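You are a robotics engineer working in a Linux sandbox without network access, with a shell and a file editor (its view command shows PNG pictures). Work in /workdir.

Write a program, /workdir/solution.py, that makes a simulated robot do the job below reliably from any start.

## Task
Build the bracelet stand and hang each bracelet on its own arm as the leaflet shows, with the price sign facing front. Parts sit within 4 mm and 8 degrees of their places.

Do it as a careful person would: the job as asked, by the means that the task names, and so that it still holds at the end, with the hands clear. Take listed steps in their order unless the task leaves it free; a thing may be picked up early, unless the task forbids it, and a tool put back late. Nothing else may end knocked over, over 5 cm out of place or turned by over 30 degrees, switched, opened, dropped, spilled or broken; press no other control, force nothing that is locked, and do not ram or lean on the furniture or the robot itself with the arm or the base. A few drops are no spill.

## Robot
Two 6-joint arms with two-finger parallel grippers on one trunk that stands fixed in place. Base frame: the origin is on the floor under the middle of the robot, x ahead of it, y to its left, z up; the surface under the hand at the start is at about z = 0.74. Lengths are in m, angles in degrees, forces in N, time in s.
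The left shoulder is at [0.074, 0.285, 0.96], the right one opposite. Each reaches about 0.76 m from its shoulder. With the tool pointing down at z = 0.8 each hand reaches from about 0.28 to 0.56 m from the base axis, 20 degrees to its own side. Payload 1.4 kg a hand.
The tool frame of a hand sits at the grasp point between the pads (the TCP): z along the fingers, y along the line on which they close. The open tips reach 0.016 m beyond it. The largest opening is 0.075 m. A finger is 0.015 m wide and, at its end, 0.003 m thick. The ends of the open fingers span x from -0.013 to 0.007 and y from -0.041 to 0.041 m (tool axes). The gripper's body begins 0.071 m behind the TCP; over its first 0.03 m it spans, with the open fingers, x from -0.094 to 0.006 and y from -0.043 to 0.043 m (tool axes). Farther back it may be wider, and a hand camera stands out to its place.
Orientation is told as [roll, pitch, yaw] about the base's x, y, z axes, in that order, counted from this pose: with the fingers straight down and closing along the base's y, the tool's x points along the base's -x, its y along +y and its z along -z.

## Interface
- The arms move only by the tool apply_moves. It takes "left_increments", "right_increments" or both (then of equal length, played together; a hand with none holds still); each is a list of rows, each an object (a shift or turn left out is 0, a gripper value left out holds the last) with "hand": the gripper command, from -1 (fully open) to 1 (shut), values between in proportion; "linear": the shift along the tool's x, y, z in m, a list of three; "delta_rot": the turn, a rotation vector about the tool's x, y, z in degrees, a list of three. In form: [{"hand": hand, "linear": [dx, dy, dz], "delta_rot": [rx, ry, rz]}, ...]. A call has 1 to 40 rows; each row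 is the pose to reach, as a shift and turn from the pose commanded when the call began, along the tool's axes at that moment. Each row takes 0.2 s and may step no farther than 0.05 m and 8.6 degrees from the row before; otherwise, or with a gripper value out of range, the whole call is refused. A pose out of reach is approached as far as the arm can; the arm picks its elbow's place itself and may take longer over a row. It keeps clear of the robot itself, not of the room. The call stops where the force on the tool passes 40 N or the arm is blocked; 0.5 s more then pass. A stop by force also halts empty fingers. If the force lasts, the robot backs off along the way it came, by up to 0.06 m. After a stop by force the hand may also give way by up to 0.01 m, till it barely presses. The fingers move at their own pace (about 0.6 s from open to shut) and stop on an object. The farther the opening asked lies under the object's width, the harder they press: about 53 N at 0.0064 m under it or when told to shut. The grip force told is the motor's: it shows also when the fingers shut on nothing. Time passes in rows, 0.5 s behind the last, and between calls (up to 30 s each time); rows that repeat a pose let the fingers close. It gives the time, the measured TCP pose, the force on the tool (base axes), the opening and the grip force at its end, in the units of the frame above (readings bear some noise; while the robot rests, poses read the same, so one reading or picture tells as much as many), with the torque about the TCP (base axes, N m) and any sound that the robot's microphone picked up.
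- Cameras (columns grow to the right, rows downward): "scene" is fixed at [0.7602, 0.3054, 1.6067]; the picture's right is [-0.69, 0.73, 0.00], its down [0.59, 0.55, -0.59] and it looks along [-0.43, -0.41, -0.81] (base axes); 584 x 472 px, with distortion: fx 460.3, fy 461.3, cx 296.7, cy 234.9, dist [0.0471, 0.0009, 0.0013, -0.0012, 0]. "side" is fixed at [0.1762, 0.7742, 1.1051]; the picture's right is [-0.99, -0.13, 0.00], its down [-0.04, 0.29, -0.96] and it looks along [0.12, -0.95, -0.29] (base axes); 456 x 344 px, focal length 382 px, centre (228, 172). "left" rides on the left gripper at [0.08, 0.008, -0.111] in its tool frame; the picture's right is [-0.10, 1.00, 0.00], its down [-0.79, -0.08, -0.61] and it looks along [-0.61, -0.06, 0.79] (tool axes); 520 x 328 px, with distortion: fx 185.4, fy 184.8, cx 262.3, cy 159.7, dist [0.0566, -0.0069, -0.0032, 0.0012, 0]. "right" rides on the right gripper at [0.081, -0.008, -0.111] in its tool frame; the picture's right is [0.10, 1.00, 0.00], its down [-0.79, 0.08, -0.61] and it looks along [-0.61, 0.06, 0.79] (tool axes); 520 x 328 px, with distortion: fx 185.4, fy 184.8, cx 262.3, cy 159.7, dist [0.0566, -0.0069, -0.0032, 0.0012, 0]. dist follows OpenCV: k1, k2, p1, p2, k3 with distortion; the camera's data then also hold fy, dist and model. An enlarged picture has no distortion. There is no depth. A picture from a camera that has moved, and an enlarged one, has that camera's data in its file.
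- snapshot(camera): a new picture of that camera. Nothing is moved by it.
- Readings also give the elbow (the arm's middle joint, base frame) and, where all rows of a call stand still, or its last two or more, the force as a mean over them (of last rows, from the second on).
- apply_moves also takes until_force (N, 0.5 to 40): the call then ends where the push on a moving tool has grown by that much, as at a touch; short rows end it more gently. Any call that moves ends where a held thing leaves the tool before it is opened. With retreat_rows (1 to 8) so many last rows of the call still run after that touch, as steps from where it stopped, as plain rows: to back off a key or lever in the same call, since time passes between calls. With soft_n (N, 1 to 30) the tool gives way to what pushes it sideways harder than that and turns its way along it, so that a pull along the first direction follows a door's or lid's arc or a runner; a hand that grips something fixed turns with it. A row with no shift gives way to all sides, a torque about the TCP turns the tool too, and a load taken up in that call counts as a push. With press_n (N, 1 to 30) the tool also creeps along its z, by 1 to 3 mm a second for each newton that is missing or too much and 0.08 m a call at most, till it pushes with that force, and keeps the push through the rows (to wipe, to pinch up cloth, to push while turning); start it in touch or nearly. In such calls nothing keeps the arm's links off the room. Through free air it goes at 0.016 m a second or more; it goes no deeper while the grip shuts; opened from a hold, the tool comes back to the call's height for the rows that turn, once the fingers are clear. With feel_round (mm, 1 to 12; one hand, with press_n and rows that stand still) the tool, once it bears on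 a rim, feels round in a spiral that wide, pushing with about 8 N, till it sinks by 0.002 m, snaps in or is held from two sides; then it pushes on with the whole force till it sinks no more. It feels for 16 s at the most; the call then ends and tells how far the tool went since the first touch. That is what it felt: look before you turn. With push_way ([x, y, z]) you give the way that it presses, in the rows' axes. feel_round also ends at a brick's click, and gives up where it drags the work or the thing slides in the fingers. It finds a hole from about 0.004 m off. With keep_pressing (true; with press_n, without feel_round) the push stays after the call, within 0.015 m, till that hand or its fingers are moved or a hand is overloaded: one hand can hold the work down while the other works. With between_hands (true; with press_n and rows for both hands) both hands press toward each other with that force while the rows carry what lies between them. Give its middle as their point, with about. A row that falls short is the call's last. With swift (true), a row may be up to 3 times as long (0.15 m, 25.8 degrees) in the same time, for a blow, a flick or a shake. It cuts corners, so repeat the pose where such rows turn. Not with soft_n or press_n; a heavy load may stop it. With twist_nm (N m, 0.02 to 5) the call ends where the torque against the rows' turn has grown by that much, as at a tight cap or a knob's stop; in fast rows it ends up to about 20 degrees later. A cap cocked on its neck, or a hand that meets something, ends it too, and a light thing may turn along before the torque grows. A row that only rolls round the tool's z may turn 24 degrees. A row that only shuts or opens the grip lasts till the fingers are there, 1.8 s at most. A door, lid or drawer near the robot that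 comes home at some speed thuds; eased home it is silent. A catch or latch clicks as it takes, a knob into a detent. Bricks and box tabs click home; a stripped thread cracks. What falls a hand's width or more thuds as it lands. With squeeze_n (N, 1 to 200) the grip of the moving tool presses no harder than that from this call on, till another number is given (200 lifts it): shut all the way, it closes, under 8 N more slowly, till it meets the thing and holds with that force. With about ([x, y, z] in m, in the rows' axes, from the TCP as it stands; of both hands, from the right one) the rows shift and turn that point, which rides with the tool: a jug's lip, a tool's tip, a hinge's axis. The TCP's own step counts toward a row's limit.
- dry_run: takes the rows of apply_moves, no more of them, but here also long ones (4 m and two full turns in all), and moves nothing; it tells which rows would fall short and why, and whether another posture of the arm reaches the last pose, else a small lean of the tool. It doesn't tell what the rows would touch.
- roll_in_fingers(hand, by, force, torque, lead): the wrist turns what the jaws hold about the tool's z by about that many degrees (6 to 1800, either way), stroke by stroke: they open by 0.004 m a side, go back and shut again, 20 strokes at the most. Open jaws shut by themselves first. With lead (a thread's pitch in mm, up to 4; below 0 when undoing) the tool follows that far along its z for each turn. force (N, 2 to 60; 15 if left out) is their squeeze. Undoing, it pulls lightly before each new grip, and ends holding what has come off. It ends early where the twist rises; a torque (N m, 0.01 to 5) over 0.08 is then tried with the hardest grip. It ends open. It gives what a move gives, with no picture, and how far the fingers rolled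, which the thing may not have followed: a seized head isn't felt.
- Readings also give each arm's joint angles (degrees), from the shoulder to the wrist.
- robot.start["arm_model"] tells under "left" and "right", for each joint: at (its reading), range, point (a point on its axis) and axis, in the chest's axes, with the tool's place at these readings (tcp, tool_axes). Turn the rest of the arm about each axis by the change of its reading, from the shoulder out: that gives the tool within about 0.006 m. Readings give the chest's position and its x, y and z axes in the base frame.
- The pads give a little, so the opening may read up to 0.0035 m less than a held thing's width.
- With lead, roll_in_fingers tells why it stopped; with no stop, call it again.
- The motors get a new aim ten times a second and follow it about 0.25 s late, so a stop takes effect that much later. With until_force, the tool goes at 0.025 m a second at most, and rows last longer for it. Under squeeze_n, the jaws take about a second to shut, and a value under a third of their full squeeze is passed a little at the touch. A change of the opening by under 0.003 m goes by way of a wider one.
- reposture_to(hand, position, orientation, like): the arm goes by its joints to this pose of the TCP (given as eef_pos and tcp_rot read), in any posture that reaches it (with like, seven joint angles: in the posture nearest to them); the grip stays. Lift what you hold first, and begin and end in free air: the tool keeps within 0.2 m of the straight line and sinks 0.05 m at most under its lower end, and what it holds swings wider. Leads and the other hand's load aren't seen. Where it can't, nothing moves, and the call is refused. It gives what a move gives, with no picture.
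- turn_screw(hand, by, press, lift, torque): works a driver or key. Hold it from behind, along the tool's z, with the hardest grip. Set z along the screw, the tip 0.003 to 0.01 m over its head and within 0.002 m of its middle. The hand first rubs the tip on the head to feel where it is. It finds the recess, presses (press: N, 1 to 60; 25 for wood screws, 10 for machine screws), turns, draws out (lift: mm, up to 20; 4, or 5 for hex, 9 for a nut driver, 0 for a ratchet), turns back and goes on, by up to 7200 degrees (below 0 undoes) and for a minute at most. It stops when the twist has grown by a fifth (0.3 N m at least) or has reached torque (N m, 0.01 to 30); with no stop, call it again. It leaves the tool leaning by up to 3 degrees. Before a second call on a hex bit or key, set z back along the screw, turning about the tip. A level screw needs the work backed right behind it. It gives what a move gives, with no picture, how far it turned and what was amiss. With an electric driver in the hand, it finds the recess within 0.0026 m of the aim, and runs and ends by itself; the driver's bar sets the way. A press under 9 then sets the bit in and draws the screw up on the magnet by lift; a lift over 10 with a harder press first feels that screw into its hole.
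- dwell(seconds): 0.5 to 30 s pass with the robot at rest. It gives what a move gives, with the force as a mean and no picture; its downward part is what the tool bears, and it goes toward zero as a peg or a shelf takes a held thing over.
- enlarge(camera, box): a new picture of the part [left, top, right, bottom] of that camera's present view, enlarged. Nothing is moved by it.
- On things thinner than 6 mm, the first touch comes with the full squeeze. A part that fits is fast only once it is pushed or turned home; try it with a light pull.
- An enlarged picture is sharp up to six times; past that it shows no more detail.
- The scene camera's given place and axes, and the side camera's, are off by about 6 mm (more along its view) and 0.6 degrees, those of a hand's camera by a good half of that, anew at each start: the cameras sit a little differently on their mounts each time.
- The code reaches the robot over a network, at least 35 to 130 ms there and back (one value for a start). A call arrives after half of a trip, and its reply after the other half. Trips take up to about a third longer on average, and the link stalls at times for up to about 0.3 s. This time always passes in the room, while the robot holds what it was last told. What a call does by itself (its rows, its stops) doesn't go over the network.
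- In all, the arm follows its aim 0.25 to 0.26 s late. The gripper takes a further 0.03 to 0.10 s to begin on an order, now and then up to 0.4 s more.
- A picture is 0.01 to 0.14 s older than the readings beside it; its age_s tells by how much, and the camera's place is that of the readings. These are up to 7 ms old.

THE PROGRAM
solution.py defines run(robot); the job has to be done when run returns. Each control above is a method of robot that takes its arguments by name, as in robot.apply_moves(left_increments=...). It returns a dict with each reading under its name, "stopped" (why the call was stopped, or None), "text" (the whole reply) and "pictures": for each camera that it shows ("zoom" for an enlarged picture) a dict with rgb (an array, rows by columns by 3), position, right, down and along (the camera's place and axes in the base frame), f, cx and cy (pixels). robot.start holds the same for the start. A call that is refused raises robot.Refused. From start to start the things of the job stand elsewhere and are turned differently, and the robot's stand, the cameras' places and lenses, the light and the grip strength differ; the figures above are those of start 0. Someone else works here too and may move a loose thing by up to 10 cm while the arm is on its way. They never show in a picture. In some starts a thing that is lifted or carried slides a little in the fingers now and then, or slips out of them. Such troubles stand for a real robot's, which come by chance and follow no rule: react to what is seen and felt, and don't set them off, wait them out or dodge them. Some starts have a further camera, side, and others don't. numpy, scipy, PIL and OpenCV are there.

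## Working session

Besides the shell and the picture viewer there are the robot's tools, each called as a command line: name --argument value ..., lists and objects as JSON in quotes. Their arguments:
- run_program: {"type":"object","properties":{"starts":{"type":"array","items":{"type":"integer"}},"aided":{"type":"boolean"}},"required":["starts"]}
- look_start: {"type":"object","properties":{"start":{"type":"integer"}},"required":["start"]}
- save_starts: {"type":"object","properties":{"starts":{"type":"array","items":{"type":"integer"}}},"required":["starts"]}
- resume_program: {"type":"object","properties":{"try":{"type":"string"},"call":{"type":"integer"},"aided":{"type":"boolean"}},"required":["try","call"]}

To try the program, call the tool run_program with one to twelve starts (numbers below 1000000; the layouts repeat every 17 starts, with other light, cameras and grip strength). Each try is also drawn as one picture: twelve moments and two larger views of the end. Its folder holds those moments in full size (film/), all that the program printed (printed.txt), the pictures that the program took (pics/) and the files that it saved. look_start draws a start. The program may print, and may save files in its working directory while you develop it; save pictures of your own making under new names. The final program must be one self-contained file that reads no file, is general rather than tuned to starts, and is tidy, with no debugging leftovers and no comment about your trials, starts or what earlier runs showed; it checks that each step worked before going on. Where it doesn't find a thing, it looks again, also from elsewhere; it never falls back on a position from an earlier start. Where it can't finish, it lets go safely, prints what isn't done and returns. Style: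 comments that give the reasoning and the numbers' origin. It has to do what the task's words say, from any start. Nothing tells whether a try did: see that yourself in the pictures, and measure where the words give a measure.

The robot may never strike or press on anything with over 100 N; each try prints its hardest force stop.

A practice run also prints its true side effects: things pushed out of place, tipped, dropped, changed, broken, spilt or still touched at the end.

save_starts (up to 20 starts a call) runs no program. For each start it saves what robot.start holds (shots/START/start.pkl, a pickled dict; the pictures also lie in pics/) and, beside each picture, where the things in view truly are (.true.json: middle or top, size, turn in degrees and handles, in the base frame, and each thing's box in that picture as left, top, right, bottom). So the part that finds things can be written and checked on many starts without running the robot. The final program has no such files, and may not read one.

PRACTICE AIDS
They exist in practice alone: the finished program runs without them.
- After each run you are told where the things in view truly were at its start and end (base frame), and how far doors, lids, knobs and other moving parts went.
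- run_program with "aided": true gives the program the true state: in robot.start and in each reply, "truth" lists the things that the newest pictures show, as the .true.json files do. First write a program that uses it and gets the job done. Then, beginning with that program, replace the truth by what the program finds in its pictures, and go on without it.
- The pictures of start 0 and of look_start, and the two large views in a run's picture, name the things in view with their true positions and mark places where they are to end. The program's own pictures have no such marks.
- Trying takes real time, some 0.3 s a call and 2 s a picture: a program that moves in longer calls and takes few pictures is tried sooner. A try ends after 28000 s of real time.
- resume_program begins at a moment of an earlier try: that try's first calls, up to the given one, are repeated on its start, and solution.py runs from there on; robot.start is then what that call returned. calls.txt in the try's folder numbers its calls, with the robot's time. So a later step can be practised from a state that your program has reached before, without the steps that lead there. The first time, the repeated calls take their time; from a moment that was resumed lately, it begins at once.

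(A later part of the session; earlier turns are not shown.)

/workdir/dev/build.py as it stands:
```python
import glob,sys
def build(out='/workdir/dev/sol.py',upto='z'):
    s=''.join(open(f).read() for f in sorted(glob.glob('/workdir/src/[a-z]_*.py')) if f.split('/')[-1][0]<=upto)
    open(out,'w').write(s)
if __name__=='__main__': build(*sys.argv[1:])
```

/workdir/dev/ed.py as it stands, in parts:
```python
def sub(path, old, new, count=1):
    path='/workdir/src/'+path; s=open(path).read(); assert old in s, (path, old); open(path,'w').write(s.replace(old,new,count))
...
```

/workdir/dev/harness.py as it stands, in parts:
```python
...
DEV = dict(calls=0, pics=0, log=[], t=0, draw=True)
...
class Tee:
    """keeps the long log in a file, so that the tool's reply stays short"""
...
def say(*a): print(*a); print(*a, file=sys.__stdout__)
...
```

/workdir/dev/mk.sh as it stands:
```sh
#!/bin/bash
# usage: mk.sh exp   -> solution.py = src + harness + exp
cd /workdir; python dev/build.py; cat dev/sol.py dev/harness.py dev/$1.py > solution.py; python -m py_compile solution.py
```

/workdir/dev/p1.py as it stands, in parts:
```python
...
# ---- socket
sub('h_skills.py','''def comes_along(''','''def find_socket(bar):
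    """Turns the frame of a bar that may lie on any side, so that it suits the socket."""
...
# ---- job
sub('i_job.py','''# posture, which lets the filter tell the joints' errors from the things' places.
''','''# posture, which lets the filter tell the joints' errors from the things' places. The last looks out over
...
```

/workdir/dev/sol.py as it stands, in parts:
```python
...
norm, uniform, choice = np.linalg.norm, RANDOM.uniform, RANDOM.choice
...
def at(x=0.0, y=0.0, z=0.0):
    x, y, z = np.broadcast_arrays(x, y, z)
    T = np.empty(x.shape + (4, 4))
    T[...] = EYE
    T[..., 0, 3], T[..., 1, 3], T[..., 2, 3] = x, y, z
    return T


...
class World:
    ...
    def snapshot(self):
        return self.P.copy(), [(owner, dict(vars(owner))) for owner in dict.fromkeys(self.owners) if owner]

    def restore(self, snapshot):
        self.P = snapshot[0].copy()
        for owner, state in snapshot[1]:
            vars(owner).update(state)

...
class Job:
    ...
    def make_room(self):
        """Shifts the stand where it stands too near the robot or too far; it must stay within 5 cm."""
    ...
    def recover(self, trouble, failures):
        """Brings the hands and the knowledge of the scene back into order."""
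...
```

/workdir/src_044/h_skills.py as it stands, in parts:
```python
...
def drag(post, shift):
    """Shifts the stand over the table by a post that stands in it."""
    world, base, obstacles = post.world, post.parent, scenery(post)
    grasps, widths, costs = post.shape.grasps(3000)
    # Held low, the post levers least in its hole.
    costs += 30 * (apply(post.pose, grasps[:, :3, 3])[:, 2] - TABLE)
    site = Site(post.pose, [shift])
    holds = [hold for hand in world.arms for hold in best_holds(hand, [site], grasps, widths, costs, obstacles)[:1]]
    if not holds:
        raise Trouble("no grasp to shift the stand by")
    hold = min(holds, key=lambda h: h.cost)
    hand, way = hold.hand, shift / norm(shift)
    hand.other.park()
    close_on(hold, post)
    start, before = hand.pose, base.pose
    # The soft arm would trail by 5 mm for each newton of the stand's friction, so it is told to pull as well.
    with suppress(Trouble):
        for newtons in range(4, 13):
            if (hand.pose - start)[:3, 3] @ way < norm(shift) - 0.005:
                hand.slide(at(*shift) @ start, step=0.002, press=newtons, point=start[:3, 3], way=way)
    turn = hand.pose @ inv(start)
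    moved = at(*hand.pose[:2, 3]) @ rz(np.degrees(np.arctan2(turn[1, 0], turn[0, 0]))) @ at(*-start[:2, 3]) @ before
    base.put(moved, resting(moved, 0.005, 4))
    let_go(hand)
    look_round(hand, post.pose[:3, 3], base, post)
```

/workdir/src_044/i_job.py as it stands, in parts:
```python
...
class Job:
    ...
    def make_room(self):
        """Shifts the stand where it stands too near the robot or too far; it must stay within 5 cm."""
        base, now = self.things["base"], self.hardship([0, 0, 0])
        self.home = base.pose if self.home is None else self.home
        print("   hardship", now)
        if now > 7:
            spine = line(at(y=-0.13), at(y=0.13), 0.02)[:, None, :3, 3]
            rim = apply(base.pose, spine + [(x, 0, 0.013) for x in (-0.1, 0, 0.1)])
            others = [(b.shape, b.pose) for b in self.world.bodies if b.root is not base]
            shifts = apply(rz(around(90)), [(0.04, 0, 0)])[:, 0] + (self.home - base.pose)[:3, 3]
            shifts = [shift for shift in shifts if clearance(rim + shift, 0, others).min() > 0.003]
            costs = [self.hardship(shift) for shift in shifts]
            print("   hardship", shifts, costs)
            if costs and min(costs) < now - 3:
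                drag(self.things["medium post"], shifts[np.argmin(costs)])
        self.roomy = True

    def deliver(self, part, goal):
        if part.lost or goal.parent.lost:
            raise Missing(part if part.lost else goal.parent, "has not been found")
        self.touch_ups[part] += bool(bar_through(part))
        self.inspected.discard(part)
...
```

View /workdir/runs/049_start289/film.png

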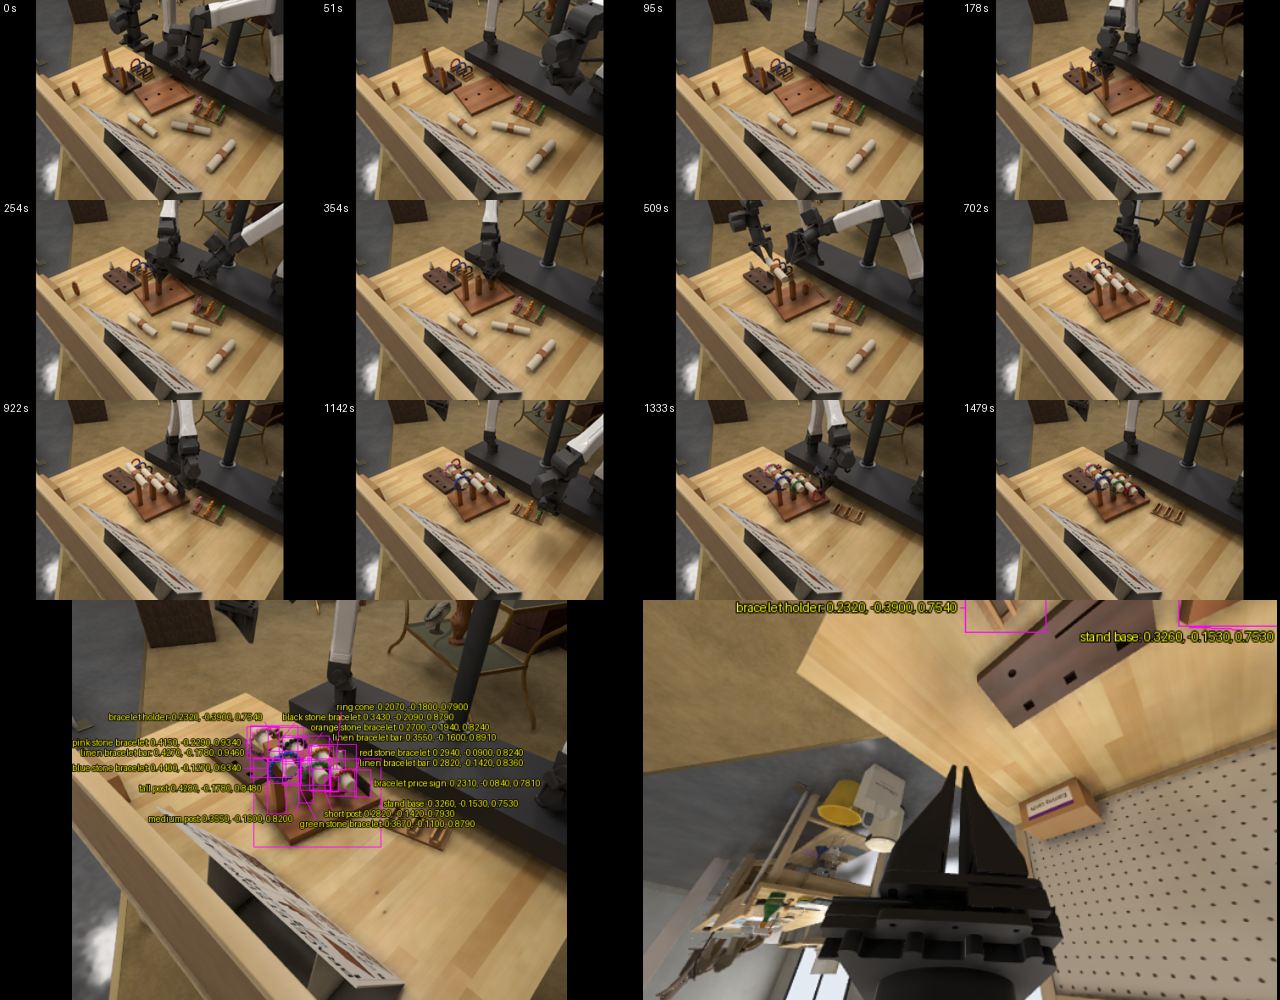

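```bash
cd /workdir; cp -r src src_049; python - <<'EOF'
import sys; sys.path.insert(0,'dev')
from ed import sub
sub('h_skills.py', "for newtons in range(4, 13):", "for newtons in np.arange(4, 12.5, 0.5):", 1)
sub('i_job.py', """                drag(self.things["medium post"], shifts[np.argmin(costs)])
        self.roomy = True
""", """                drag(self.things["medium post"], shifts[np.argmin(costs)])
        # It slides in jerks of up to a centimetre; if the last has taken it close to the limit, it is pulled back.
        astray = (base.pose - self.home)[:3, 3] * [1, 1, 0]
        if norm(astray) > 0.046:
            drag(self.things["medium post"], (0.035 / norm(astray) - 1) * astray)
        self.roomy = True
""", 1)
EOF
diff -r src src_049; grep -n 'checkpoint\|^drag\|hardship' runs/048_start272/log.txt | head -8; cat dev/exp13.py | head -40; ls dev/exp*
```

```text
diff -r src/h_skills.py src_049/h_skills.py
400c400
<         for newtons in np.arange(4, 12.5, 0.5):
---
>         for newtons in range(4, 13):
diff -r src/i_job.py src_049/i_job.py
243,246d242
<         # It slides in jerks of up to a centimetre; if the last has taken it close to the limit, it is pulled back.
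<         astray = (base.pose - self.home)[:3, 3] * [1, 1, 0]
<         if norm(astray) > 0.046:
<             drag(self.things["medium post"], (0.035 / norm(astray) - 1) * astray)
22:checkpoint 38 t 93.2
57:checkpoint 68 t 161.5
106:checkpoint 107 t 253.5
160:   hardship 40
161:   hardship [array([-0., -0.,  0.]), array([0., 0., 0.]), array([0., 0., 0.])] [40, np.float64(3.4105812431327744), 40]
162:drag c154 t356 cpu43 medium post
184:checkpoint 169 t 414.5
214:checkpoint 197 t 473.2
_deliver=Job.deliver
def deliver(self,part,goal):
    checkpoint(self); c=DEV['calls']; _deliver(self,part,goal)
    print('DONE',part.kind,DEV['calls']-c,to_twist(inv(goal.seat)@part.local)*MM); DEV['sum'].append(f"{part.kind.split()[0]}:{DEV['calls']-c}")
Job.deliver=deliver
_recover=Job.recover
def recover(self,trouble,failures):
    DEV['sum'].append(f"[c{DEV['calls']} p{DEV['pics']} {trouble}]"); print('RECOVER',DEV['calls'],trouble); checkpoint(self,str(trouble),getattr(trouble,'body',None),failures); _recover(self,trouble,failures)
Job.recover=recover
_call2=World.call
def call2(self,control,**a):
    if DEV['calls']>DEV.get('cap',1200) or time.time()-DEV['t0']>3600: raise RuntimeError('cap')
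    return _call2(self,control,**a)
World.call=call2
def verdict(robot):
    r=robot.snapshot(camera='scene')
    if 'truth' not in r: return ''
    T=r['truth']; T=T['things'] if isinstance(T,dict) else T; json.dump(T,open('truth.json','w'))
    b=next(t for t in T if t['name']=='stand base'); B=at(*b['centre'][:2],TABLE)@rz(b['yaw']); out=[]; n=0
    Z={'short post':(.793,.836),'medium post':(.820,.891),'tall post':(.848,.946)}
    want=[(k,0,POSTS[k][1],Z[k][0],90) for k in POSTS]+[(' bar',0,POSTS[k][1],Z[k][1],180) for k in POSTS]+[('cone',*CONE_HOLE,.790,1),('sign',*SIGN_SLOT,.781,360)]
    want+=[(c+' stone',x,POSTS[k][1],Z[k][1]-.012,180) for c,(k,x) in BRACELETS.items()]
    for k,x,y,z,per in want:
        c=[(apply(inv(B),[t['centre']])[0]-[x,y,z-TABLE],t) for t in T if k in t['name']]
        if not c: out.append(k+' unseen'); continue
        e,t=min(c,key=lambda c:norm(c[0])); a=(t['yaw']-b['yaw']+per/2)%per-per/2
        if 'stone' in k: out.append('%s %.0f/%.0f'%(k[:3],norm(e)*1e3,a)+'!'*int(norm(e)>.004 or abs(a)>8))
        elif norm(e)>.003 or abs(a)>5: out.append(f'BAD {k} {e*1e3} {a:.0f}')
    return 'truth: '+' '.join(out)
_run=run
def run(robot):
    DEV['robot']=robot; sys.stdout=Tee(); DEV['sum']=[]; DEV['t0']=time.time()
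    try: _run(robot)
    except Exception as e:
        import traceback; say('cap' if str(e)=='cap' else traceback.format_exc()[-700:])
    try: say(verdict(robot))
    except Exception as e: say('no verdict',repr(e))
    say(' '.join(DEV['sum']),'| calls',DEV['calls'],'cpu %.0f'%time.process_time(),'real %.0f'%(time.time()-DEV['t0']))
START=int(os.getcwd().split('start')[-1]); RNG=np.random.default_rng(START)
KEEP=lambda k: 'post' in k or k in ('bar','cone')
dev/exp1.py
dev/exp10.py
dev/exp11.py
dev/exp12.py
dev/exp13.py
dev/exp2.py
dev/exp3.py
dev/exp4.py
dev/exp5.py
dev/exp6.py
dev/exp7.py
dev/exp8.py
dev/exp9.py
```

```bash
cd /workdir; cat > dev/exp14.py <<'EOF'
def truth_base(robot):
    T=robot.snapshot(camera='scene')['truth']; T=T['things'] if isinstance(T,dict) else T
    return next((t['centre'],t['yaw']) for t in T if t['name']=='stand base')
def run(robot):
    DEV['robot']=robot; sys.stdout=Tee(); DEV['t0']=time.time()
    job,=restore('/workdir/runs/048_start272/ck169.pkl')
    base=job.things['base']; true_home=job.home
    say('start',truth_base(robot),(base.pose-job.home)[:3,3]*1e3)
    for k in range(2):
        try:
            job.home=at(-0.0475,-0.004)@base.pose; c=DEV['calls']
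            hs=Job.hardship; Job.hardship=lambda s,x:0; job.make_room(); Job.hardship=hs
            say('back',truth_base(robot),(base.pose-job.home)[:3,3]*1e3,DEV['calls']-c); c=DEV['calls']
            drag(job.things['medium post'],(true_home-base.pose)[:3,3]*[1,1,0]+[.003,0,0])
            say('home',truth_base(robot),(base.pose-true_home)[:3,3]*1e3,DEV['calls']-c); c=DEV['calls']
            drag(job.things['medium post'],(true_home-base.pose)[:3,3]*[1,1,0]+[.04,0,0])
            say('forth',truth_base(robot),(base.pose-true_home)[:3,3]*1e3,DEV['calls']-c)
        except Trouble as e:
            say('trouble',e); job.recover(e,1)
EOF
bash dev/mk.sh exp14
```

```text
(no output)
```

resume_program --try "048_start272" --call 169 --aided true

```text
start 272: the program ran to its end; ended at 770 s after 125 calls; force stops 0; side effects: none; picture: runs/050_start272/film.png
truly, at the start (base frame, m): stand base middle [0.278, -0.158, 0.753], turned -104.0 degrees; short post middle [0.593, -0.492, 0.785], turned 150.0 degrees; linen bracelet bar middle [0.361, 0.088, 0.756], turned -60.0 degrees; medium post middle [0.394, -0.343, 0.818], turned -91.0 degrees; linen bracelet bar middle [0.381, 0.259, 0.756], turned -1.0 degrees; tall post middle [0.39, -0.483, 0.846], turned -91.0 degrees; linen bracelet bar middle [0.498, -0.082, 0.756], turned 93.0 degrees; red stone bracelet middle [0.231, -0.444, 0.786], turned -91.0 degrees; orange stone bracelet middle [0.228, 0.093, 0.786], turned -77.0 degrees; green stone bracelet middle [0.215, 0.146, 0.786], turned -77.0 degrees; black stone bracelet middle [0.232, -0.334, 0.786], turned -91.0 degrees; blue stone bracelet middle [0.232, -0.389, 0.786], turned -91.0 degrees; pink stone bracelet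 middle [0.241, 0.037, 0.786], turned -77.0 degrees; bracelet price sign middle [0.325, -0.372, 0.779], turned -91.0 degrees; ring cone middle [0.336, -0.548, 0.776], turned 177.0 degrees; bracelet holder middle [0.228, 0.091, 0.754], turned -77.0 degrees
truly, at the end (base frame, m): stand base middle [0.313, -0.153, 0.753], turned -105.0 degrees; short post middle [0.269, -0.141, 0.793], turned -105.0 degrees; linen bracelet bar middle [0.361, 0.088, 0.756], turned -60.0 degrees; medium post middle [0.342, -0.16, 0.82], turned -105.0 degrees; linen bracelet bar middle [0.381, 0.259, 0.756], turned -1.0 degrees; tall post middle [0.414, -0.18, 0.848], turned -105.0 degrees; linen bracelet bar middle [0.498, -0.082, 0.756], turned 93.0 degrees; red stone bracelet middle [0.231, -0.444, 0.786], turned -91.0 degrees; orange stone bracelet middle [0.228, 0.093, 0.786], turned -77.0 degrees; green stone bracelet middle [0.215, 0.146, 0.786], turned -77.0 degrees; black stone bracelet middle [0.232, -0.334, 0.786], turned -91.0 degrees; blue stone bracelet middle [0.232, -0.389, 0.786], turned -91.0 degrees; pink stone bracelet middle [0.241, 0.037, 0.786], turned -77.0 degrees; bracelet price sign middle [0.325, -0.372, 0.779], turned -91.0 degrees; ring cone middle [0.336, -0.548, 0.776], turned 177.0 degrees; bracelet holder middle [0.228, 0.091, 0.754], turned -77.0 degrees
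start ([0.314, -0.156, 0.753], -104.0) [34.7  1.   0.2]
back ([0.307, -0.156, 0.753], -104.0) [41.9  3.4  0. ] 17
home ([0.278, -0.159, 0.753], -105.0) [ 0.8 -3.4  0.3] 25
forth ([0.311, -0.153, 0.753], -105.0) [32.9  1.6  0.4] 19
back ([0.305, -0.154, 0.753], -105.0) [41.3  3.7  0. ] 19
home ([0.287, -0.155, 0.753], -105.0) [8.5 0.4 0.4] 21
forth ([0.313, -0.153, 0.753], -105.0) [33.9  1.6  0.5] 17
```

```bash
cd /workdir; python - <<'EOF'
import sys; sys.path.insert(0,'dev')
from ed import sub
sub('h_skills.py', "@ way < norm(shift) - 0.005:", "@ way < norm(shift) - 0.0025:", 1)
EOF
python dev/plain.py; diff solution.py dev/plain_044.py; cp solution.py dev/plain_051.py
```

```text
once only: ['run']
2808 lines; 0 over 120; longest 120
2475,2476c2475,2476
<         for newtons in np.arange(4, 12.5, 0.5):
<             if (hand.pose - start)[:3, 3] @ way < norm(shift) - 0.0025:
---
>         for newtons in range(4, 13):
>             if (hand.pose - start)[:3, 3] @ way < norm(shift) - 0.005:
2722,2725d2721
<         # It slides in jerks of up to a centimetre; if the last has taken it close to the limit, it is pulled back.
<         astray = (base.pose - self.home)[:3, 3] * [1, 1, 0]
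<         if norm(astray) > 0.046:
<             drag(self.things["medium post"], (0.035 / norm(astray) - 1) * astray)
```

run_program --starts '[291,292,293,294,295,296,297,300,302,306,323,340]' --aided false

```text
start 291: the program ran to its end; ended at 1398 s after 643 calls; force stops 0; side effects: none; picture: runs/051_start291/film.png
truly, at the start (base frame, m): stand base middle [0.311, -0.024, 0.753], turned -90.0 degrees; short post middle [0.347, -0.238, 0.785], turned -173.0 degrees; linen bracelet bar middle [0.398, 0.225, 0.756], turned -86.0 degrees; medium post middle [0.522, -0.231, 0.818], turned -93.0 degrees; linen bracelet bar middle [0.539, 0.028, 0.756], turned 93.0 degrees; tall post middle [0.514, -0.371, 0.846], turned -93.0 degrees; linen bracelet bar middle [0.471, 0.207, 0.756], turned 96.0 degrees; red stone bracelet middle [0.236, -0.369, 0.786], turned -78.0 degrees; orange stone bracelet middle [0.246, 0.222, 0.786], turned -89.0 degrees; green stone bracelet middle [0.245, 0.277, 0.786], turned -89.0 degrees; black stone bracelet middle [0.212, -0.262, 0.786], turned -78.0 degrees; blue stone bracelet middle [0.224, -0.315, 0.786], turned -78.0 degrees; pink stone bracelet middle [0.247, 0.165, 0.786], turned -89.0 degrees; bracelet price sign middle [0.452, -0.257, 0.779], turned -93.0 degrees; ring cone middle [0.596, -0.202, 0.776], turned 135.0 degrees; bracelet holder middle [0.246, 0.221, 0.754], turned -89.0 degrees
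truly, at the end (base frame, m): stand base middle [0.311, -0.024, 0.753], turned -90.0 degrees; short post middle [0.266, -0.024, 0.793], turned -90.0 degrees; linen bracelet bar middle [0.266, -0.024, 0.836], turned -91.0 degrees; medium post middle [0.341, -0.024, 0.82], turned -90.0 degrees; linen bracelet bar middle [0.416, -0.025, 0.946], turned 90.0 degrees; tall post middle [0.416, -0.025, 0.848], turned -90.0 degrees; linen bracelet bar middle [0.341, -0.024, 0.891], turned 90.0 degrees; red stone bracelet middle [0.267, 0.027, 0.824], turned -91.0 degrees; orange stone bracelet middle [0.266, -0.075, 0.824], turned -91.0 degrees; green stone bracelet middle [0.342, 0.028, 0.879], turned -90.0 degrees; black stone bracelet middle [0.341, -0.076, 0.879], turned -91.0 degrees; blue stone bracelet middle [0.416, 0.026, 0.934], turned -89.0 degrees; pink stone bracelet middle [0.417, -0.076, 0.934], turned -89.0 degrees; bracelet price sign middle [0.203, 0.022, 0.781], turned -90.0 degrees; ring cone middle [0.203, -0.079, 0.79], turned -134.0 degrees; bracelet holder middle [0.224, -0.316, 0.754], turned -78.0 degrees
Trying again: left arm: stopped in row 14 (left hand): the held thing left the tool; the commanded pose is now the measured one
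The stand is built and the bracelets hang on it.

start 292: the program ran to its end; ended at 1363 s after 580 calls; force stops 0; side effects: none; picture: runs/051_start292/film.png
truly, at the start (base frame, m): stand base middle [0.349, -0.124, 0.753], turned -96.0 degrees; short post middle [0.666, -0.325, 0.785], turned -137.0 degrees; linen bracelet bar middle [0.399, 0.131, 0.756], turned -90.0 degrees; medium post middle [0.469, -0.301, 0.818], turned -97.0 degrees; linen bracelet bar middle [0.452, 0.212, 0.756], turned 92.0 degrees; tall post middle [0.451, -0.44, 0.846], turned -97.0 degrees; linen bracelet bar middle [0.517, 0.218, 0.756], turned -88.0 degrees; red stone bracelet middle [0.258, -0.402, 0.786], turned -87.0 degrees; orange stone bracelet middle [0.268, 0.095, 0.786], turned -81.0 degrees; green stone bracelet middle [0.259, 0.149, 0.786], turned -81.0 degrees; black stone bracelet middle [0.252, -0.292, 0.786], turned -87.0 degrees; blue stone bracelet middle [0.255, -0.347, 0.786], turned -87.0 degrees; pink stone bracelet middle [0.278, 0.038, 0.786], turned -81.0 degrees; bracelet price sign middle [0.397, -0.322, 0.779], turned -97.0 degrees; ring cone middle [0.595, -0.289, 0.776], turned -143.0 degrees; bracelet holder middle [0.268, 0.094, 0.754], turned -81.0 degrees
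truly, at the end (base frame, m): stand base middle [0.349, -0.124, 0.753], turned -96.0 degrees; short post middle [0.304, -0.12, 0.793], turned -6.0 degrees; linen bracelet bar middle [0.304, -0.12, 0.836], turned -96.0 degrees; medium post middle [0.379, -0.127, 0.82], turned -96.0 degrees; linen bracelet bar middle [0.379, -0.127, 0.891], turned 84.0 degrees; tall post middle [0.453, -0.134, 0.848], turned -96.0 degrees; linen bracelet bar middle [0.453, -0.134, 0.946], turned -96.0 degrees; red stone bracelet middle [0.309, -0.067, 0.824], turned -95.0 degrees; orange stone bracelet middle [0.299, -0.17, 0.824], turned -95.0 degrees; green stone bracelet middle [0.384, -0.076, 0.879], turned -95.0 degrees; black stone bracelet middle [0.374, -0.178, 0.879], turned -95.0 degrees; blue stone bracelet middle [0.459, -0.082, 0.934], turned -96.0 degrees; pink stone bracelet middle [0.447, -0.186, 0.934], turned -96.0 degrees; bracelet price sign middle [0.245, -0.069, 0.781], turned -96.0 degrees; ring cone middle [0.236, -0.168, 0.79], turned -58.0 degrees; bracelet holder middle [0.255, -0.349, 0.754], turned -87.0 degrees
The stand is built and the bracelets hang on it.

start 293: the program ran to its end; ended at 1517 s after 670 calls; force stops 0; side effects: none; picture: runs/051_start293/film.png
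truly, at the start (base frame, m): stand base middle [0.373, -0.04, 0.753], turned -98.0 degrees; short post middle [0.592, -0.12, 0.785], turned 94.0 degrees; linen bracelet bar middle [0.423, 0.193, 0.756], turned -88.0 degrees; medium post middle [0.553, -0.27, 0.818], turned -103.0 degrees; linen bracelet bar middle [0.492, 0.222, 0.756], turned -82.0 degrees; tall post middle [0.521, -0.407, 0.846], turned -103.0 degrees; linen bracelet bar middle [0.591, 0.087, 0.756], turned -88.0 degrees; red stone bracelet middle [0.336, -0.367, 0.786], turned -68.0 degrees; orange stone bracelet middle [0.319, 0.223, 0.786], turned -70.0 degrees; green stone bracelet middle [0.3, 0.275, 0.786], turned -70.0 degrees; black stone bracelet middle [0.294, -0.265, 0.786], turned -68.0 degrees; blue stone bracelet middle [0.315, -0.316, 0.786], turned -68.0 degrees; pink stone bracelet middle [0.338, 0.169, 0.786], turned -70.0 degrees; bracelet price sign middle [0.48, -0.284, 0.779], turned -103.0 degrees; ring cone middle [0.64, -0.279, 0.776], turned 77.0 degrees; bracelet holder middle [0.319, 0.222, 0.754], turned -70.0 degrees
truly, at the end (base frame, m): stand base middle [0.373, -0.04, 0.753], turned -98.0 degrees; short post middle [0.328, -0.033, 0.793], turned -8.0 degrees; linen bracelet bar middle [0.329, -0.034, 0.836], turned -98.0 degrees; medium post middle [0.403, -0.044, 0.82], turned -98.0 degrees; linen bracelet bar middle [0.403, -0.044, 0.891], turned -98.0 degrees; tall post middle [0.477, -0.055, 0.848], turned -98.0 degrees; linen bracelet bar middle [0.477, -0.055, 0.946], turned -98.0 degrees; red stone bracelet middle [0.336, 0.016, 0.824], turned -98.0 degrees; orange stone bracelet middle [0.321, -0.085, 0.824], turned -98.0 degrees; green stone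 bracelet middle [0.41, 0.008, 0.879], turned -98.0 degrees; black stone bracelet middle [0.395, -0.095, 0.879], turned -98.0 degrees; blue stone bracelet middle [0.484, -0.004, 0.934], turned -97.0 degrees; pink stone bracelet middle [0.469, -0.107, 0.934], turned -97.0 degrees; bracelet price sign middle [0.272, 0.02, 0.781], turned -99.0 degrees; ring cone middle [0.258, -0.078, 0.79], turned 109.0 degrees; bracelet holder middle [0.315, -0.317, 0.754], turned -68.0 degrees
Trying again: right arm: stopped in row 40 (right hand): the held thing left the tool; the commanded pose is now the measured one
Trying again: left arm: stopped in row 17 (left hand): the held thing left the tool; the commanded pose is now the measured one
The stand is built and the bracelets hang on it.

start 294: the program ran to its end; ended at 1190 s after 521 calls; force stops 0; side effects: none; picture: runs/051_start294/film.png
truly, at the start (base frame, m): stand base middle [0.476, -0.159, 0.753], turned -83.0 degrees; short post middle [0.46, -0.317, 0.785], turned -179.0 degrees; linen bracelet bar middle [0.45, 0.086, 0.756], turned -97.0 degrees; medium post middle [0.59, -0.361, 0.818], turned -86.0 degrees; linen bracelet bar middle [0.534, 0.106, 0.756], turned -88.0 degrees; tall post middle [0.601, -0.501, 0.846], turned -86.0 degrees; linen bracelet bar middle [0.617, 0.105, 0.756], turned -89.0 degrees; red stone bracelet middle [0.353, -0.43, 0.786], turned -108.0 degrees; orange stone bracelet middle [0.336, 0.08, 0.786], turned -70.0 degrees; green stone bracelet middle [0.317, 0.132, 0.786], turned -70.0 degrees; black stone bracelet middle [0.386, -0.326, 0.786], turned -108.0 degrees; blue stone bracelet middle [0.37, -0.378, 0.786], turned -108.0 degrees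; pink stone bracelet middle [0.356, 0.026, 0.786], turned -70.0 degrees; bracelet price sign middle [0.525, -0.396, 0.779], turned -86.0 degrees; ring cone middle [0.635, -0.418, 0.776], turned 85.0 degrees; bracelet holder middle [0.336, 0.079, 0.754], turned -70.0 degrees
truly, at the end (base frame, m): stand base middle [0.476, -0.159, 0.753], turned -83.0 degrees; short post middle [0.432, -0.164, 0.793], turned -173.0 degrees; linen bracelet bar middle [0.432, -0.164, 0.836], turned -83.0 degrees; medium post middle [0.506, -0.155, 0.82], turned -83.0 degrees; linen bracelet bar middle [0.506, -0.155, 0.891], turned -83.0 degrees; tall post middle [0.58, -0.146, 0.848], turned -83.0 degrees; linen bracelet bar middle [0.58, -0.146, 0.946], turned -83.0 degrees; red stone bracelet middle [0.425, -0.111, 0.824], turned -83.0 degrees; orange stone bracelet middle [0.438, -0.215, 0.824], turned -83.0 degrees; green stone bracelet middle [0.5, -0.102, 0.879], turned -82.0 degrees; black stone bracelet middle [0.512, -0.206, 0.879], turned -83.0 degrees; blue stone bracelet middle [0.574, -0.094, 0.934], turned -83.0 degrees; pink stone bracelet middle [0.587, -0.197, 0.934], turned -83.0 degrees; bracelet price sign middle [0.364, -0.127, 0.781], turned -83.0 degrees; ring cone middle [0.376, -0.227, 0.79], turned 66.0 degrees; bracelet holder middle [0.369, -0.379, 0.754], turned -108.0 degrees
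The stand is built and the bracelets hang on it.

start 295: the program ran to its end; ended at 1381 s after 567 calls; force stops 0; side effects: none; picture: runs/051_start295/film.png
truly, at the start (base frame, m): stand base middle [0.317, -0.002, 0.753], turned -89.0 degrees; short post middle [0.324, -0.321, 0.785], turned -62.0 degrees; linen bracelet bar middle [0.56, 0.147, 0.756], turned 92.0 degrees; medium post middle [0.628, -0.18, 0.818], turned -112.0 degrees; linen bracelet bar middle [0.353, 0.204, 0.756], turned -82.0 degrees; tall post middle [0.574, -0.309, 0.846], turned -112.0 degrees; linen bracelet bar middle [0.503, 0.147, 0.756], turned -91.0 degrees; red stone bracelet middle [0.216, -0.279, 0.786], turned -101.0 degrees; orange stone bracelet middle [0.24, 0.239, 0.786], turned -90.0 degrees; green stone bracelet middle [0.24, 0.294, 0.786], turned -90.0 degrees; black stone bracelet middle [0.237, -0.171, 0.786], turned -101.0 degrees; blue stone bracelet middle [0.226, -0.225, 0.786], turned -101.0 degrees; pink stone bracelet middle [0.241, 0.181, 0.786], turned -90.0 degrees; bracelet price sign middle [0.553, -0.181, 0.779], turned -112.0 degrees; ring cone middle [0.551, -0.098, 0.776], turned -109.0 degrees; bracelet holder middle [0.24, 0.238, 0.754], turned -90.0 degrees
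truly, at the end (base frame, m): stand base middle [0.355, 0.0, 0.753], turned -89.0 degrees; short post middle [0.31, -0.001, 0.793], turned 91.0 degrees; linen bracelet bar middle [0.46, 0.002, 0.946], turned 91.0 degrees; medium post middle [0.385, 0.0, 0.82], turned 1.0 degrees; linen bracelet bar middle [0.31, -0.001, 0.836], turned 91.0 degrees; tall post middle [0.46, 0.002, 0.848], turned -89.0 degrees; linen bracelet bar middle [0.385, 0.0, 0.891], turned -89.0 degrees; red stone bracelet middle [0.309, 0.05, 0.824], turned -89.0 degrees; orange stone bracelet middle [0.31, -0.052, 0.824], turned -89.0 degrees; green stone bracelet middle [0.384, 0.052, 0.879], turned -89.0 degrees; black stone bracelet middle [0.386, -0.05, 0.879], turned -89.0 degrees; blue stone bracelet middle [0.459, 0.055, 0.934], turned -90.0 degrees; pink stone bracelet middle [0.46, -0.049, 0.934], turned -89.0 degrees; bracelet price sign middle [0.246, 0.043, 0.781], turned -90.0 degrees; ring cone middle [0.248, -0.057, 0.79], turned -64.0 degrees; bracelet holder middle [0.24, 0.237, 0.754], turned -90.0 degrees
The stand is built and the bracelets hang on it.

start 296: the program ran to its end; ended at 1128 s after 486 calls; force stops 0; side effects: none; picture: runs/051_start296/film.png
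truly, at the start (base frame, m): stand base middle [0.506, -0.15, 0.753], turned -96.0 degrees; short post middle [0.55, -0.567, 0.785], turned 143.0 degrees; linen bracelet bar middle [0.547, 0.079, 0.756], turned -74.0 degrees; medium post middle [0.644, -0.33, 0.818], turned -97.0 degrees; linen bracelet bar middle [0.342, 0.185, 0.756], turned 84.0 degrees; tall post middle [0.627, -0.469, 0.846], turned -97.0 degrees; linen bracelet bar middle [0.686, 0.097, 0.756], turned 71.0 degrees; red stone bracelet middle [0.455, -0.428, 0.786], turned -80.0 degrees; orange stone bracelet middle [0.427, 0.101, 0.786], turned -92.0 degrees; green stone bracelet middle [0.429, 0.156, 0.786], turned -92.0 degrees; black stone bracelet middle [0.436, -0.319, 0.786], turned -80.0 degrees; blue stone bracelet middle [0.445, -0.374, 0.786], turned -80.0 degrees; pink stone bracelet middle [0.425, 0.044, 0.786], turned -92.0 degrees; bracelet price sign middle [0.573, -0.351, 0.779], turned -97.0 degrees; ring cone middle [0.448, -0.498, 0.776], turned -129.0 degrees; bracelet holder middle [0.446, -0.375, 0.754], turned -80.0 degrees
truly, at the end (base frame, m): stand base middle [0.506, -0.15, 0.753], turned -96.0 degrees; short post middle [0.461, -0.145, 0.793], turned 174.0 degrees; linen bracelet bar middle [0.535, -0.153, 0.891], turned -96.0 degrees; medium post middle [0.535, -0.153, 0.82], turned -96.0 degrees; linen bracelet bar middle [0.461, -0.145, 0.836], turned 84.0 degrees; tall post middle [0.61, -0.161, 0.848], turned -96.0 degrees; linen bracelet bar middle [0.61, -0.161, 0.946], turned 84.0 degrees; red stone bracelet middle [0.466, -0.094, 0.824], turned -95.0 degrees; orange stone bracelet middle [0.455, -0.196, 0.824], turned -97.0 degrees; green stone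 bracelet middle [0.541, -0.1, 0.879], turned -95.0 degrees; black stone bracelet middle [0.53, -0.205, 0.879], turned -95.0 degrees; blue stone bracelet middle [0.615, -0.111, 0.934], turned -95.0 degrees; pink stone bracelet middle [0.604, -0.213, 0.934], turned -96.0 degrees; bracelet price sign middle [0.403, -0.094, 0.781], turned -97.0 degrees; ring cone middle [0.392, -0.193, 0.79], turned -151.0 degrees; bracelet holder middle [0.446, -0.375, 0.754], turned -80.0 degrees
The stand is built and the bracelets hang on it.

start 297: the program ran to its end; ended at 1423 s after 619 calls; force stops 0; side effects: none; picture: runs/051_start297/film.png
truly, at the start (base frame, m): stand base middle [0.466, -0.098, 0.753], turned -88.0 degrees; short post middle [0.725, -0.495, 0.785], turned 77.0 degrees; linen bracelet bar middle [0.452, 0.151, 0.756], turned -96.0 degrees; medium post middle [0.536, -0.337, 0.818], turned -79.0 degrees; linen bracelet bar middle [0.529, 0.113, 0.756], turned -80.0 degrees; tall post middle [0.562, -0.475, 0.846], turned -79.0 degrees; linen bracelet bar middle [0.606, 0.169, 0.756], turned 85.0 degrees; red stone bracelet middle [0.361, -0.369, 0.786], turned -96.0 degrees; orange stone bracelet middle [0.352, 0.178, 0.786], turned -91.0 degrees; green stone bracelet middle [0.352, 0.233, 0.786], turned -91.0 degrees; black stone bracelet middle [0.374, -0.26, 0.786], turned -96.0 degrees; blue stone bracelet middle [0.368, -0.315, 0.786], turned -96.0 degrees; pink stone bracelet middle [0.351, 0.12, 0.786], turned -91.0 degrees; bracelet price sign middle [0.475, -0.379, 0.779], turned -79.0 degrees; ring cone middle [0.652, -0.372, 0.776], turned -80.0 degrees; bracelet holder middle [0.352, 0.176, 0.754], turned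 -91.0 degrees
truly, at the end (base frame, m): stand base middle [0.466, -0.098, 0.753], turned -88.0 degrees; short post middle [0.421, -0.099, 0.793], turned 92.0 degrees; linen bracelet bar middle [0.421, -0.099, 0.836], turned -88.0 degrees; medium post middle [0.496, -0.097, 0.82], turned -89.0 degrees; linen bracelet bar middle [0.496, -0.097, 0.891], turned -88.0 degrees; tall post middle [0.571, -0.094, 0.848], turned 1.0 degrees; linen bracelet bar middle [0.57, -0.095, 0.946], turned 91.0 degrees; red stone bracelet middle [0.419, -0.049, 0.824], turned -88.0 degrees; orange stone bracelet middle [0.422, -0.15, 0.824], turned -88.0 degrees; green stone bracelet middle [0.494, -0.043, 0.879], turned -88.0 degrees; black stone bracelet middle [0.497, -0.149, 0.879], turned -88.0 degrees; blue stone bracelet middle [0.569, -0.043, 0.934], turned -88.0 degrees; pink stone bracelet middle [0.571, -0.146, 0.934], turned -89.0 degrees; bracelet price sign middle [0.356, -0.056, 0.781], turned -88.0 degrees; ring cone middle [0.36, -0.157, 0.79], turned -85.0 degrees; bracelet holder middle [0.367, -0.316, 0.754], turned -96.0 degrees
The stand is built and the bracelets hang on it.

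start 300: the program ran to its end; ended at 1379 s after 580 calls; force stops 0; side effects: none; picture: runs/051_start300/film.png
truly, at the start (base frame, m): stand base middle [0.467, -0.113, 0.753], turned 82.0 degrees; short post middle [0.477, -0.401, 0.785], turned -10.0 degrees; linen bracelet bar middle [0.339, 0.211, 0.756], turned -89.0 degrees; medium post middle [0.613, -0.311, 0.818], turned -73.0 degrees; linen bracelet bar middle [0.539, 0.147, 0.756], turned -93.0 degrees; tall post middle [0.654, -0.445, 0.846], turned -73.0 degrees; linen bracelet bar middle [0.623, 0.129, 0.756], turned 94.0 degrees; red stone bracelet middle [0.346, -0.413, 0.786], turned -91.0 degrees; orange stone bracelet middle [0.448, 0.187, 0.786], turned -94.0 degrees; green stone bracelet middle [0.452, 0.242, 0.786], turned -94.0 degrees; black stone bracelet middle [0.349, -0.303, 0.786], turned -91.0 degrees; blue stone bracelet middle [0.348, -0.358, 0.786], turned -91.0 degrees; pink stone bracelet middle [0.443, 0.129, 0.786], turned -94.0 degrees; bracelet price sign middle [0.556, -0.359, 0.779], turned -73.0 degrees; ring cone middle [0.443, -0.28, 0.776], turned 98.0 degrees; bracelet holder middle [0.348, -0.359, 0.754], turned -91.0 degrees
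truly, at the end (base frame, m): stand base middle [0.467, -0.113, 0.753], turned 82.0 degrees; short post middle [0.511, -0.119, 0.793], turned -8.0 degrees; linen bracelet bar middle [0.362, -0.098, 0.946], turned -98.0 degrees; medium post middle [0.437, -0.109, 0.82], turned -98.0 degrees; linen bracelet bar middle [0.437, -0.109, 0.891], turned -97.0 degrees; tall post middle [0.362, -0.098, 0.848], turned -98.0 degrees; linen bracelet bar middle [0.511, -0.119, 0.836], turned 82.0 degrees; red stone bracelet middle [0.504, -0.17, 0.824], turned -97.0 degrees; orange stone bracelet middle [0.518, -0.068, 0.824], turned -98.0 degrees; green stone bracelet middle [0.43, -0.162, 0.879], turned 83.0 degrees; black stone bracelet middle [0.443, -0.057, 0.879], turned -97.0 degrees; blue stone bracelet middle [0.355, -0.149, 0.934], turned -97.0 degrees; pink stone bracelet middle [0.369, -0.048, 0.934], turned -97.0 degrees; bracelet price sign middle [0.567, -0.173, 0.781], turned 82.0 degrees; ring cone middle [0.581, -0.074, 0.79], turned 85.0 degrees; bracelet holder middle [0.348, -0.359, 0.754], turned -91.0 degrees
The stand is built and the bracelets hang on it.

start 302: the program ran to its end; ended at 1477 s after 596 calls; force stops 0; side effects: none; picture: runs/051_start302/film.png
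truly, at the start (base frame, m): stand base middle [0.327, -0.083, 0.753], turned 88.0 degrees; short post middle [0.357, -0.271, 0.785], turned -35.0 degrees; linen bracelet bar middle [0.521, -0.009, 0.756], turned -91.0 degrees; medium post middle [0.517, -0.264, 0.818], turned -99.0 degrees; linen bracelet bar middle [0.422, 0.247, 0.756], turned 77.0 degrees; tall post middle [0.495, -0.403, 0.846], turned -99.0 degrees; linen bracelet bar middle [0.518, 0.2, 0.756], turned -103.0 degrees; red stone bracelet middle [0.284, -0.378, 0.786], turned -84.0 degrees; orange stone bracelet middle [0.296, 0.202, 0.786], turned -93.0 degrees; green stone bracelet middle [0.298, 0.257, 0.786], turned -93.0 degrees; black stone bracelet middle [0.272, -0.269, 0.786], turned -84.0 degrees; blue stone bracelet middle [0.278, -0.324, 0.786], turned -84.0 degrees; pink stone bracelet middle [0.293, 0.144, 0.786], turned -93.0 degrees; bracelet price sign middle [0.445, -0.283, 0.779], turned -99.0 degrees; ring cone middle [0.193, -0.32, 0.776], turned 113.0 degrees; bracelet holder middle [0.296, 0.2, 0.754], turned -93.0 degrees
truly, at the end (base frame, m): stand base middle [0.327, -0.083, 0.753], turned 88.0 degrees; short post middle [0.372, -0.085, 0.793], turned -2.0 degrees; linen bracelet bar middle [0.372, -0.085, 0.836], turned -92.0 degrees; medium post middle [0.297, -0.082, 0.82], turned -2.0 degrees; linen bracelet bar middle [0.223, -0.079, 0.946], turned -92.0 degrees; tall post middle [0.222, -0.079, 0.848], turned -2.0 degrees; linen bracelet bar middle [0.297, -0.082, 0.891], turned 88.0 degrees; red stone bracelet middle [0.37, -0.137, 0.824], turned -92.0 degrees; orange stone bracelet middle [0.374, -0.033, 0.824], turned -93.0 degrees; green stone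 bracelet middle [0.296, -0.133, 0.879], turned 89.0 degrees; black stone bracelet middle [0.299, -0.032, 0.879], turned -91.0 degrees; blue stone bracelet middle [0.22, -0.131, 0.934], turned -93.0 degrees; pink stone bracelet middle [0.224, -0.028, 0.934], turned -93.0 degrees; bracelet price sign middle [0.433, -0.132, 0.781], turned 88.0 degrees; ring cone middle [0.437, -0.032, 0.79], turned 21.0 degrees; bracelet holder middle [0.278, -0.325, 0.754], turned -84.0 degrees
Trying again: the right arm would meet the robot's body
The stand is built and the bracelets hang on it.

start 306: the program ran to its end; ended at 1798 s after 727 calls; force stops 0; side effects: none; picture: runs/051_start306/film.png
truly, at the start (base frame, m): stand base middle [0.278, -0.158, 0.753], turned -104.0 degrees; short post middle [0.593, -0.492, 0.785], turned 150.0 degrees; linen bracelet bar middle [0.361, 0.088, 0.756], turned -60.0 degrees; medium post middle [0.394, -0.343, 0.818], turned -91.0 degrees; linen bracelet bar middle [0.381, 0.259, 0.756], turned -1.0 degrees; tall post middle [0.39, -0.483, 0.846], turned -91.0 degrees; linen bracelet bar middle [0.498, -0.082, 0.756], turned 93.0 degrees; red stone bracelet middle [0.231, -0.444, 0.786], turned -91.0 degrees; orange stone bracelet middle [0.228, 0.093, 0.786], turned -77.0 degrees; green stone bracelet middle [0.215, 0.146, 0.786], turned -77.0 degrees; black stone bracelet middle [0.232, -0.334, 0.786], turned -91.0 degrees; blue stone bracelet middle [0.232, -0.389, 0.786], turned -91.0 degrees; pink stone bracelet middle [0.241, 0.037, 0.786], turned -77.0 degrees; bracelet price sign middle [0.325, -0.372, 0.779], turned -91.0 degrees; ring cone middle [0.336, -0.548, 0.776], turned 177.0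 degrees; bracelet holder middle [0.228, 0.091, 0.754], turned -77.0 degrees
truly, at the end (base frame, m): stand base middle [0.319, -0.154, 0.753], turned -105.0 degrees; short post middle [0.275, -0.143, 0.793], turned -105.0 degrees; linen bracelet bar middle [0.275, -0.143, 0.836], turned -104.0 degrees; medium post middle [0.348, -0.162, 0.82], turned -105.0 degrees; linen bracelet bar middle [0.348, -0.162, 0.891], turned -105.0 degrees; tall post middle [0.42, -0.181, 0.848], turned -105.0 degrees; linen bracelet bar middle [0.42, -0.181, 0.946], turned 75.0 degrees; red stone bracelet middle [0.288, -0.094, 0.824], turned -105.0 degrees; orange stone bracelet middle [0.262, -0.194, 0.824], turned -106.0 degrees; green stone bracelet middle [0.361, -0.113, 0.879], turned -105.0 degrees; black stone bracelet middle [0.334, -0.213, 0.879], turned -106.0 degrees; blue stone bracelet middle [0.434, -0.132, 0.934], turned -105.0 degrees; pink stone bracelet middle [0.407, -0.231, 0.934], turned -105.0 degrees; bracelet price sign middle [0.226, -0.083, 0.781], turned -105.0 degrees; ring cone middle [0.2, -0.18, 0.79], turned -86.0 degrees; bracelet holder middle [0.228, -0.39, 0.754], turned -94.0 degrees
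The stand is built and the bracelets hang on it.

start 323: the program ran to its end; ended at 1840 s after 730 calls; force stops 0; side effects: none; picture: runs/051_start323/film.png
truly, at the start (base frame, m): stand base middle [0.278, -0.158, 0.753], turned -104.0 degrees; short post middle [0.593, -0.492, 0.785], turned 150.0 degrees; linen bracelet bar middle [0.361, 0.088, 0.756], turned -60.0 degrees; medium post middle [0.394, -0.343, 0.818], turned -91.0 degrees; linen bracelet bar middle [0.381, 0.259, 0.756], turned -1.0 degrees; tall post middle [0.39, -0.483, 0.846], turned -91.0 degrees; linen bracelet bar middle [0.498, -0.082, 0.756], turned 93.0 degrees; red stone bracelet middle [0.231, -0.444, 0.786], turned -91.0 degrees; orange stone bracelet middle [0.228, 0.093, 0.786], turned -77.0 degrees; green stone bracelet middle [0.215, 0.146, 0.786], turned -77.0 degrees; black stone bracelet middle [0.232, -0.334, 0.786], turned -91.0 degrees; blue stone bracelet middle [0.232, -0.389, 0.786], turned -91.0 degrees; pink stone bracelet middle [0.241, 0.037, 0.786], turned -77.0 degrees; bracelet price sign middle [0.325, -0.372, 0.779], turned -91.0 degrees; ring cone middle [0.336, -0.548, 0.776], turned 177.0 degrees; bracelet holder middle [0.228, 0.091, 0.754], turned -77.0 degrees
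truly, at the end (base frame, m): stand base middle [0.316, -0.156, 0.753], turned -105.0 degrees; short post middle [0.272, -0.144, 0.793], turned 166.0 degrees; linen bracelet bar middle [0.272, -0.144, 0.836], turned -102.0 degrees; medium post middle [0.345, -0.163, 0.82], turned -105.0 degrees; linen bracelet bar middle [0.345, -0.163, 0.891], turned -105.0 degrees; tall post middle [0.417, -0.182, 0.848], turned -105.0 degrees; linen bracelet bar middle [0.417, -0.182, 0.946], turned 75.0 degrees; red stone bracelet middle [0.283, -0.093, 0.824], turned -102.0 degrees; orange stone bracelet middle [0.261, -0.196, 0.824], turned -105.0 degrees; green stone bracelet middle [0.359, -0.11, 0.879], turned -104.0 degrees; black stone bracelet middle [0.332, -0.212, 0.879], turned -105.0 degrees; blue stone bracelet middle [0.43, -0.133, 0.934], turned -105.0 degrees; pink stone bracelet middle [0.404, -0.232, 0.934], turned -105.0 degrees; bracelet price sign middle [0.223, -0.084, 0.781], turned -105.0 degrees; ring cone middle [0.197, -0.181, 0.79], turned 166.0 degrees; bracelet holder middle [0.232, -0.39, 0.754], turned -91.0 degrees
Trying again: the cone is not in its place
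The stand is built and the bracelets hang on it.

start 340: the program ran to its end; ended at 1647 s after 737 calls; force stops 0; side effects: none; picture: runs/051_start340/film.png
truly, at the start (base frame, m): stand base middle [0.278, -0.158, 0.753], turned -104.0 degrees; short post middle [0.593, -0.492, 0.785], turned 150.0 degrees; linen bracelet bar middle [0.361, 0.088, 0.756], turned -60.0 degrees; medium post middle [0.394, -0.343, 0.818], turned -91.0 degrees; linen bracelet bar middle [0.381, 0.259, 0.756], turned -1.0 degrees; tall post middle [0.39, -0.483, 0.846], turned -91.0 degrees; linen bracelet bar middle [0.498, -0.082, 0.756], turned 93.0 degrees; red stone bracelet middle [0.231, -0.444, 0.786], turned -91.0 degrees; orange stone bracelet middle [0.228, 0.093, 0.786], turned -77.0 degrees; green stone bracelet middle [0.215, 0.146, 0.786], turned -77.0 degrees; black stone bracelet middle [0.232, -0.334, 0.786], turned -91.0 degrees; blue stone bracelet middle [0.232, -0.389, 0.786], turned -91.0 degrees; pink stone bracelet middle [0.241, 0.037, 0.786], turned -77.0 degrees; bracelet price sign middle [0.325, -0.372, 0.779], turned -91.0 degrees; ring cone middle [0.336, -0.548, 0.776], turned 177.0 degrees; bracelet holder middle [0.232, -0.39, 0.754], turned -91.0 degrees
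truly, at the end (base frame, m): stand base middle [0.32, -0.154, 0.753], turned -105.0 degrees; short post middle [0.277, -0.142, 0.793], turned -105.0 degrees; linen bracelet bar middle [0.277, -0.142, 0.836], turned -105.0 degrees; medium post middle [0.349, -0.161, 0.82], turned -104.0 degrees; linen bracelet bar middle [0.349, -0.161, 0.891], turned -104.0 degrees; tall post middle [0.422, -0.18, 0.848], turned -105.0 degrees; linen bracelet bar middle [0.422, -0.18, 0.946], turned 75.0 degrees; red stone bracelet middle [0.29, -0.092, 0.824], turned -104.0 degrees; orange stone bracelet middle [0.263, -0.193, 0.824], turned -105.0 degrees; green stone bracelet middle [0.362, -0.11, 0.879], turned -104.0 degrees; black stone bracelet middle [0.337, -0.211, 0.879], turned -104.0 degrees; blue stone bracelet middle [0.434, -0.132, 0.934], turned -104.0 degrees; pink stone bracelet middle [0.408, -0.23, 0.934], turned -104.0 degrees; bracelet price sign middle [0.227, -0.082, 0.781], turned -105.0 degrees; ring cone middle [0.202, -0.18, 0.79], turned 127.0 degrees; bracelet holder middle [0.232, -0.39, 0.754], turned -91.0 degrees
Trying again: the right arm would meet the robot's body
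The stand is built and the bracelets hang on it.
```

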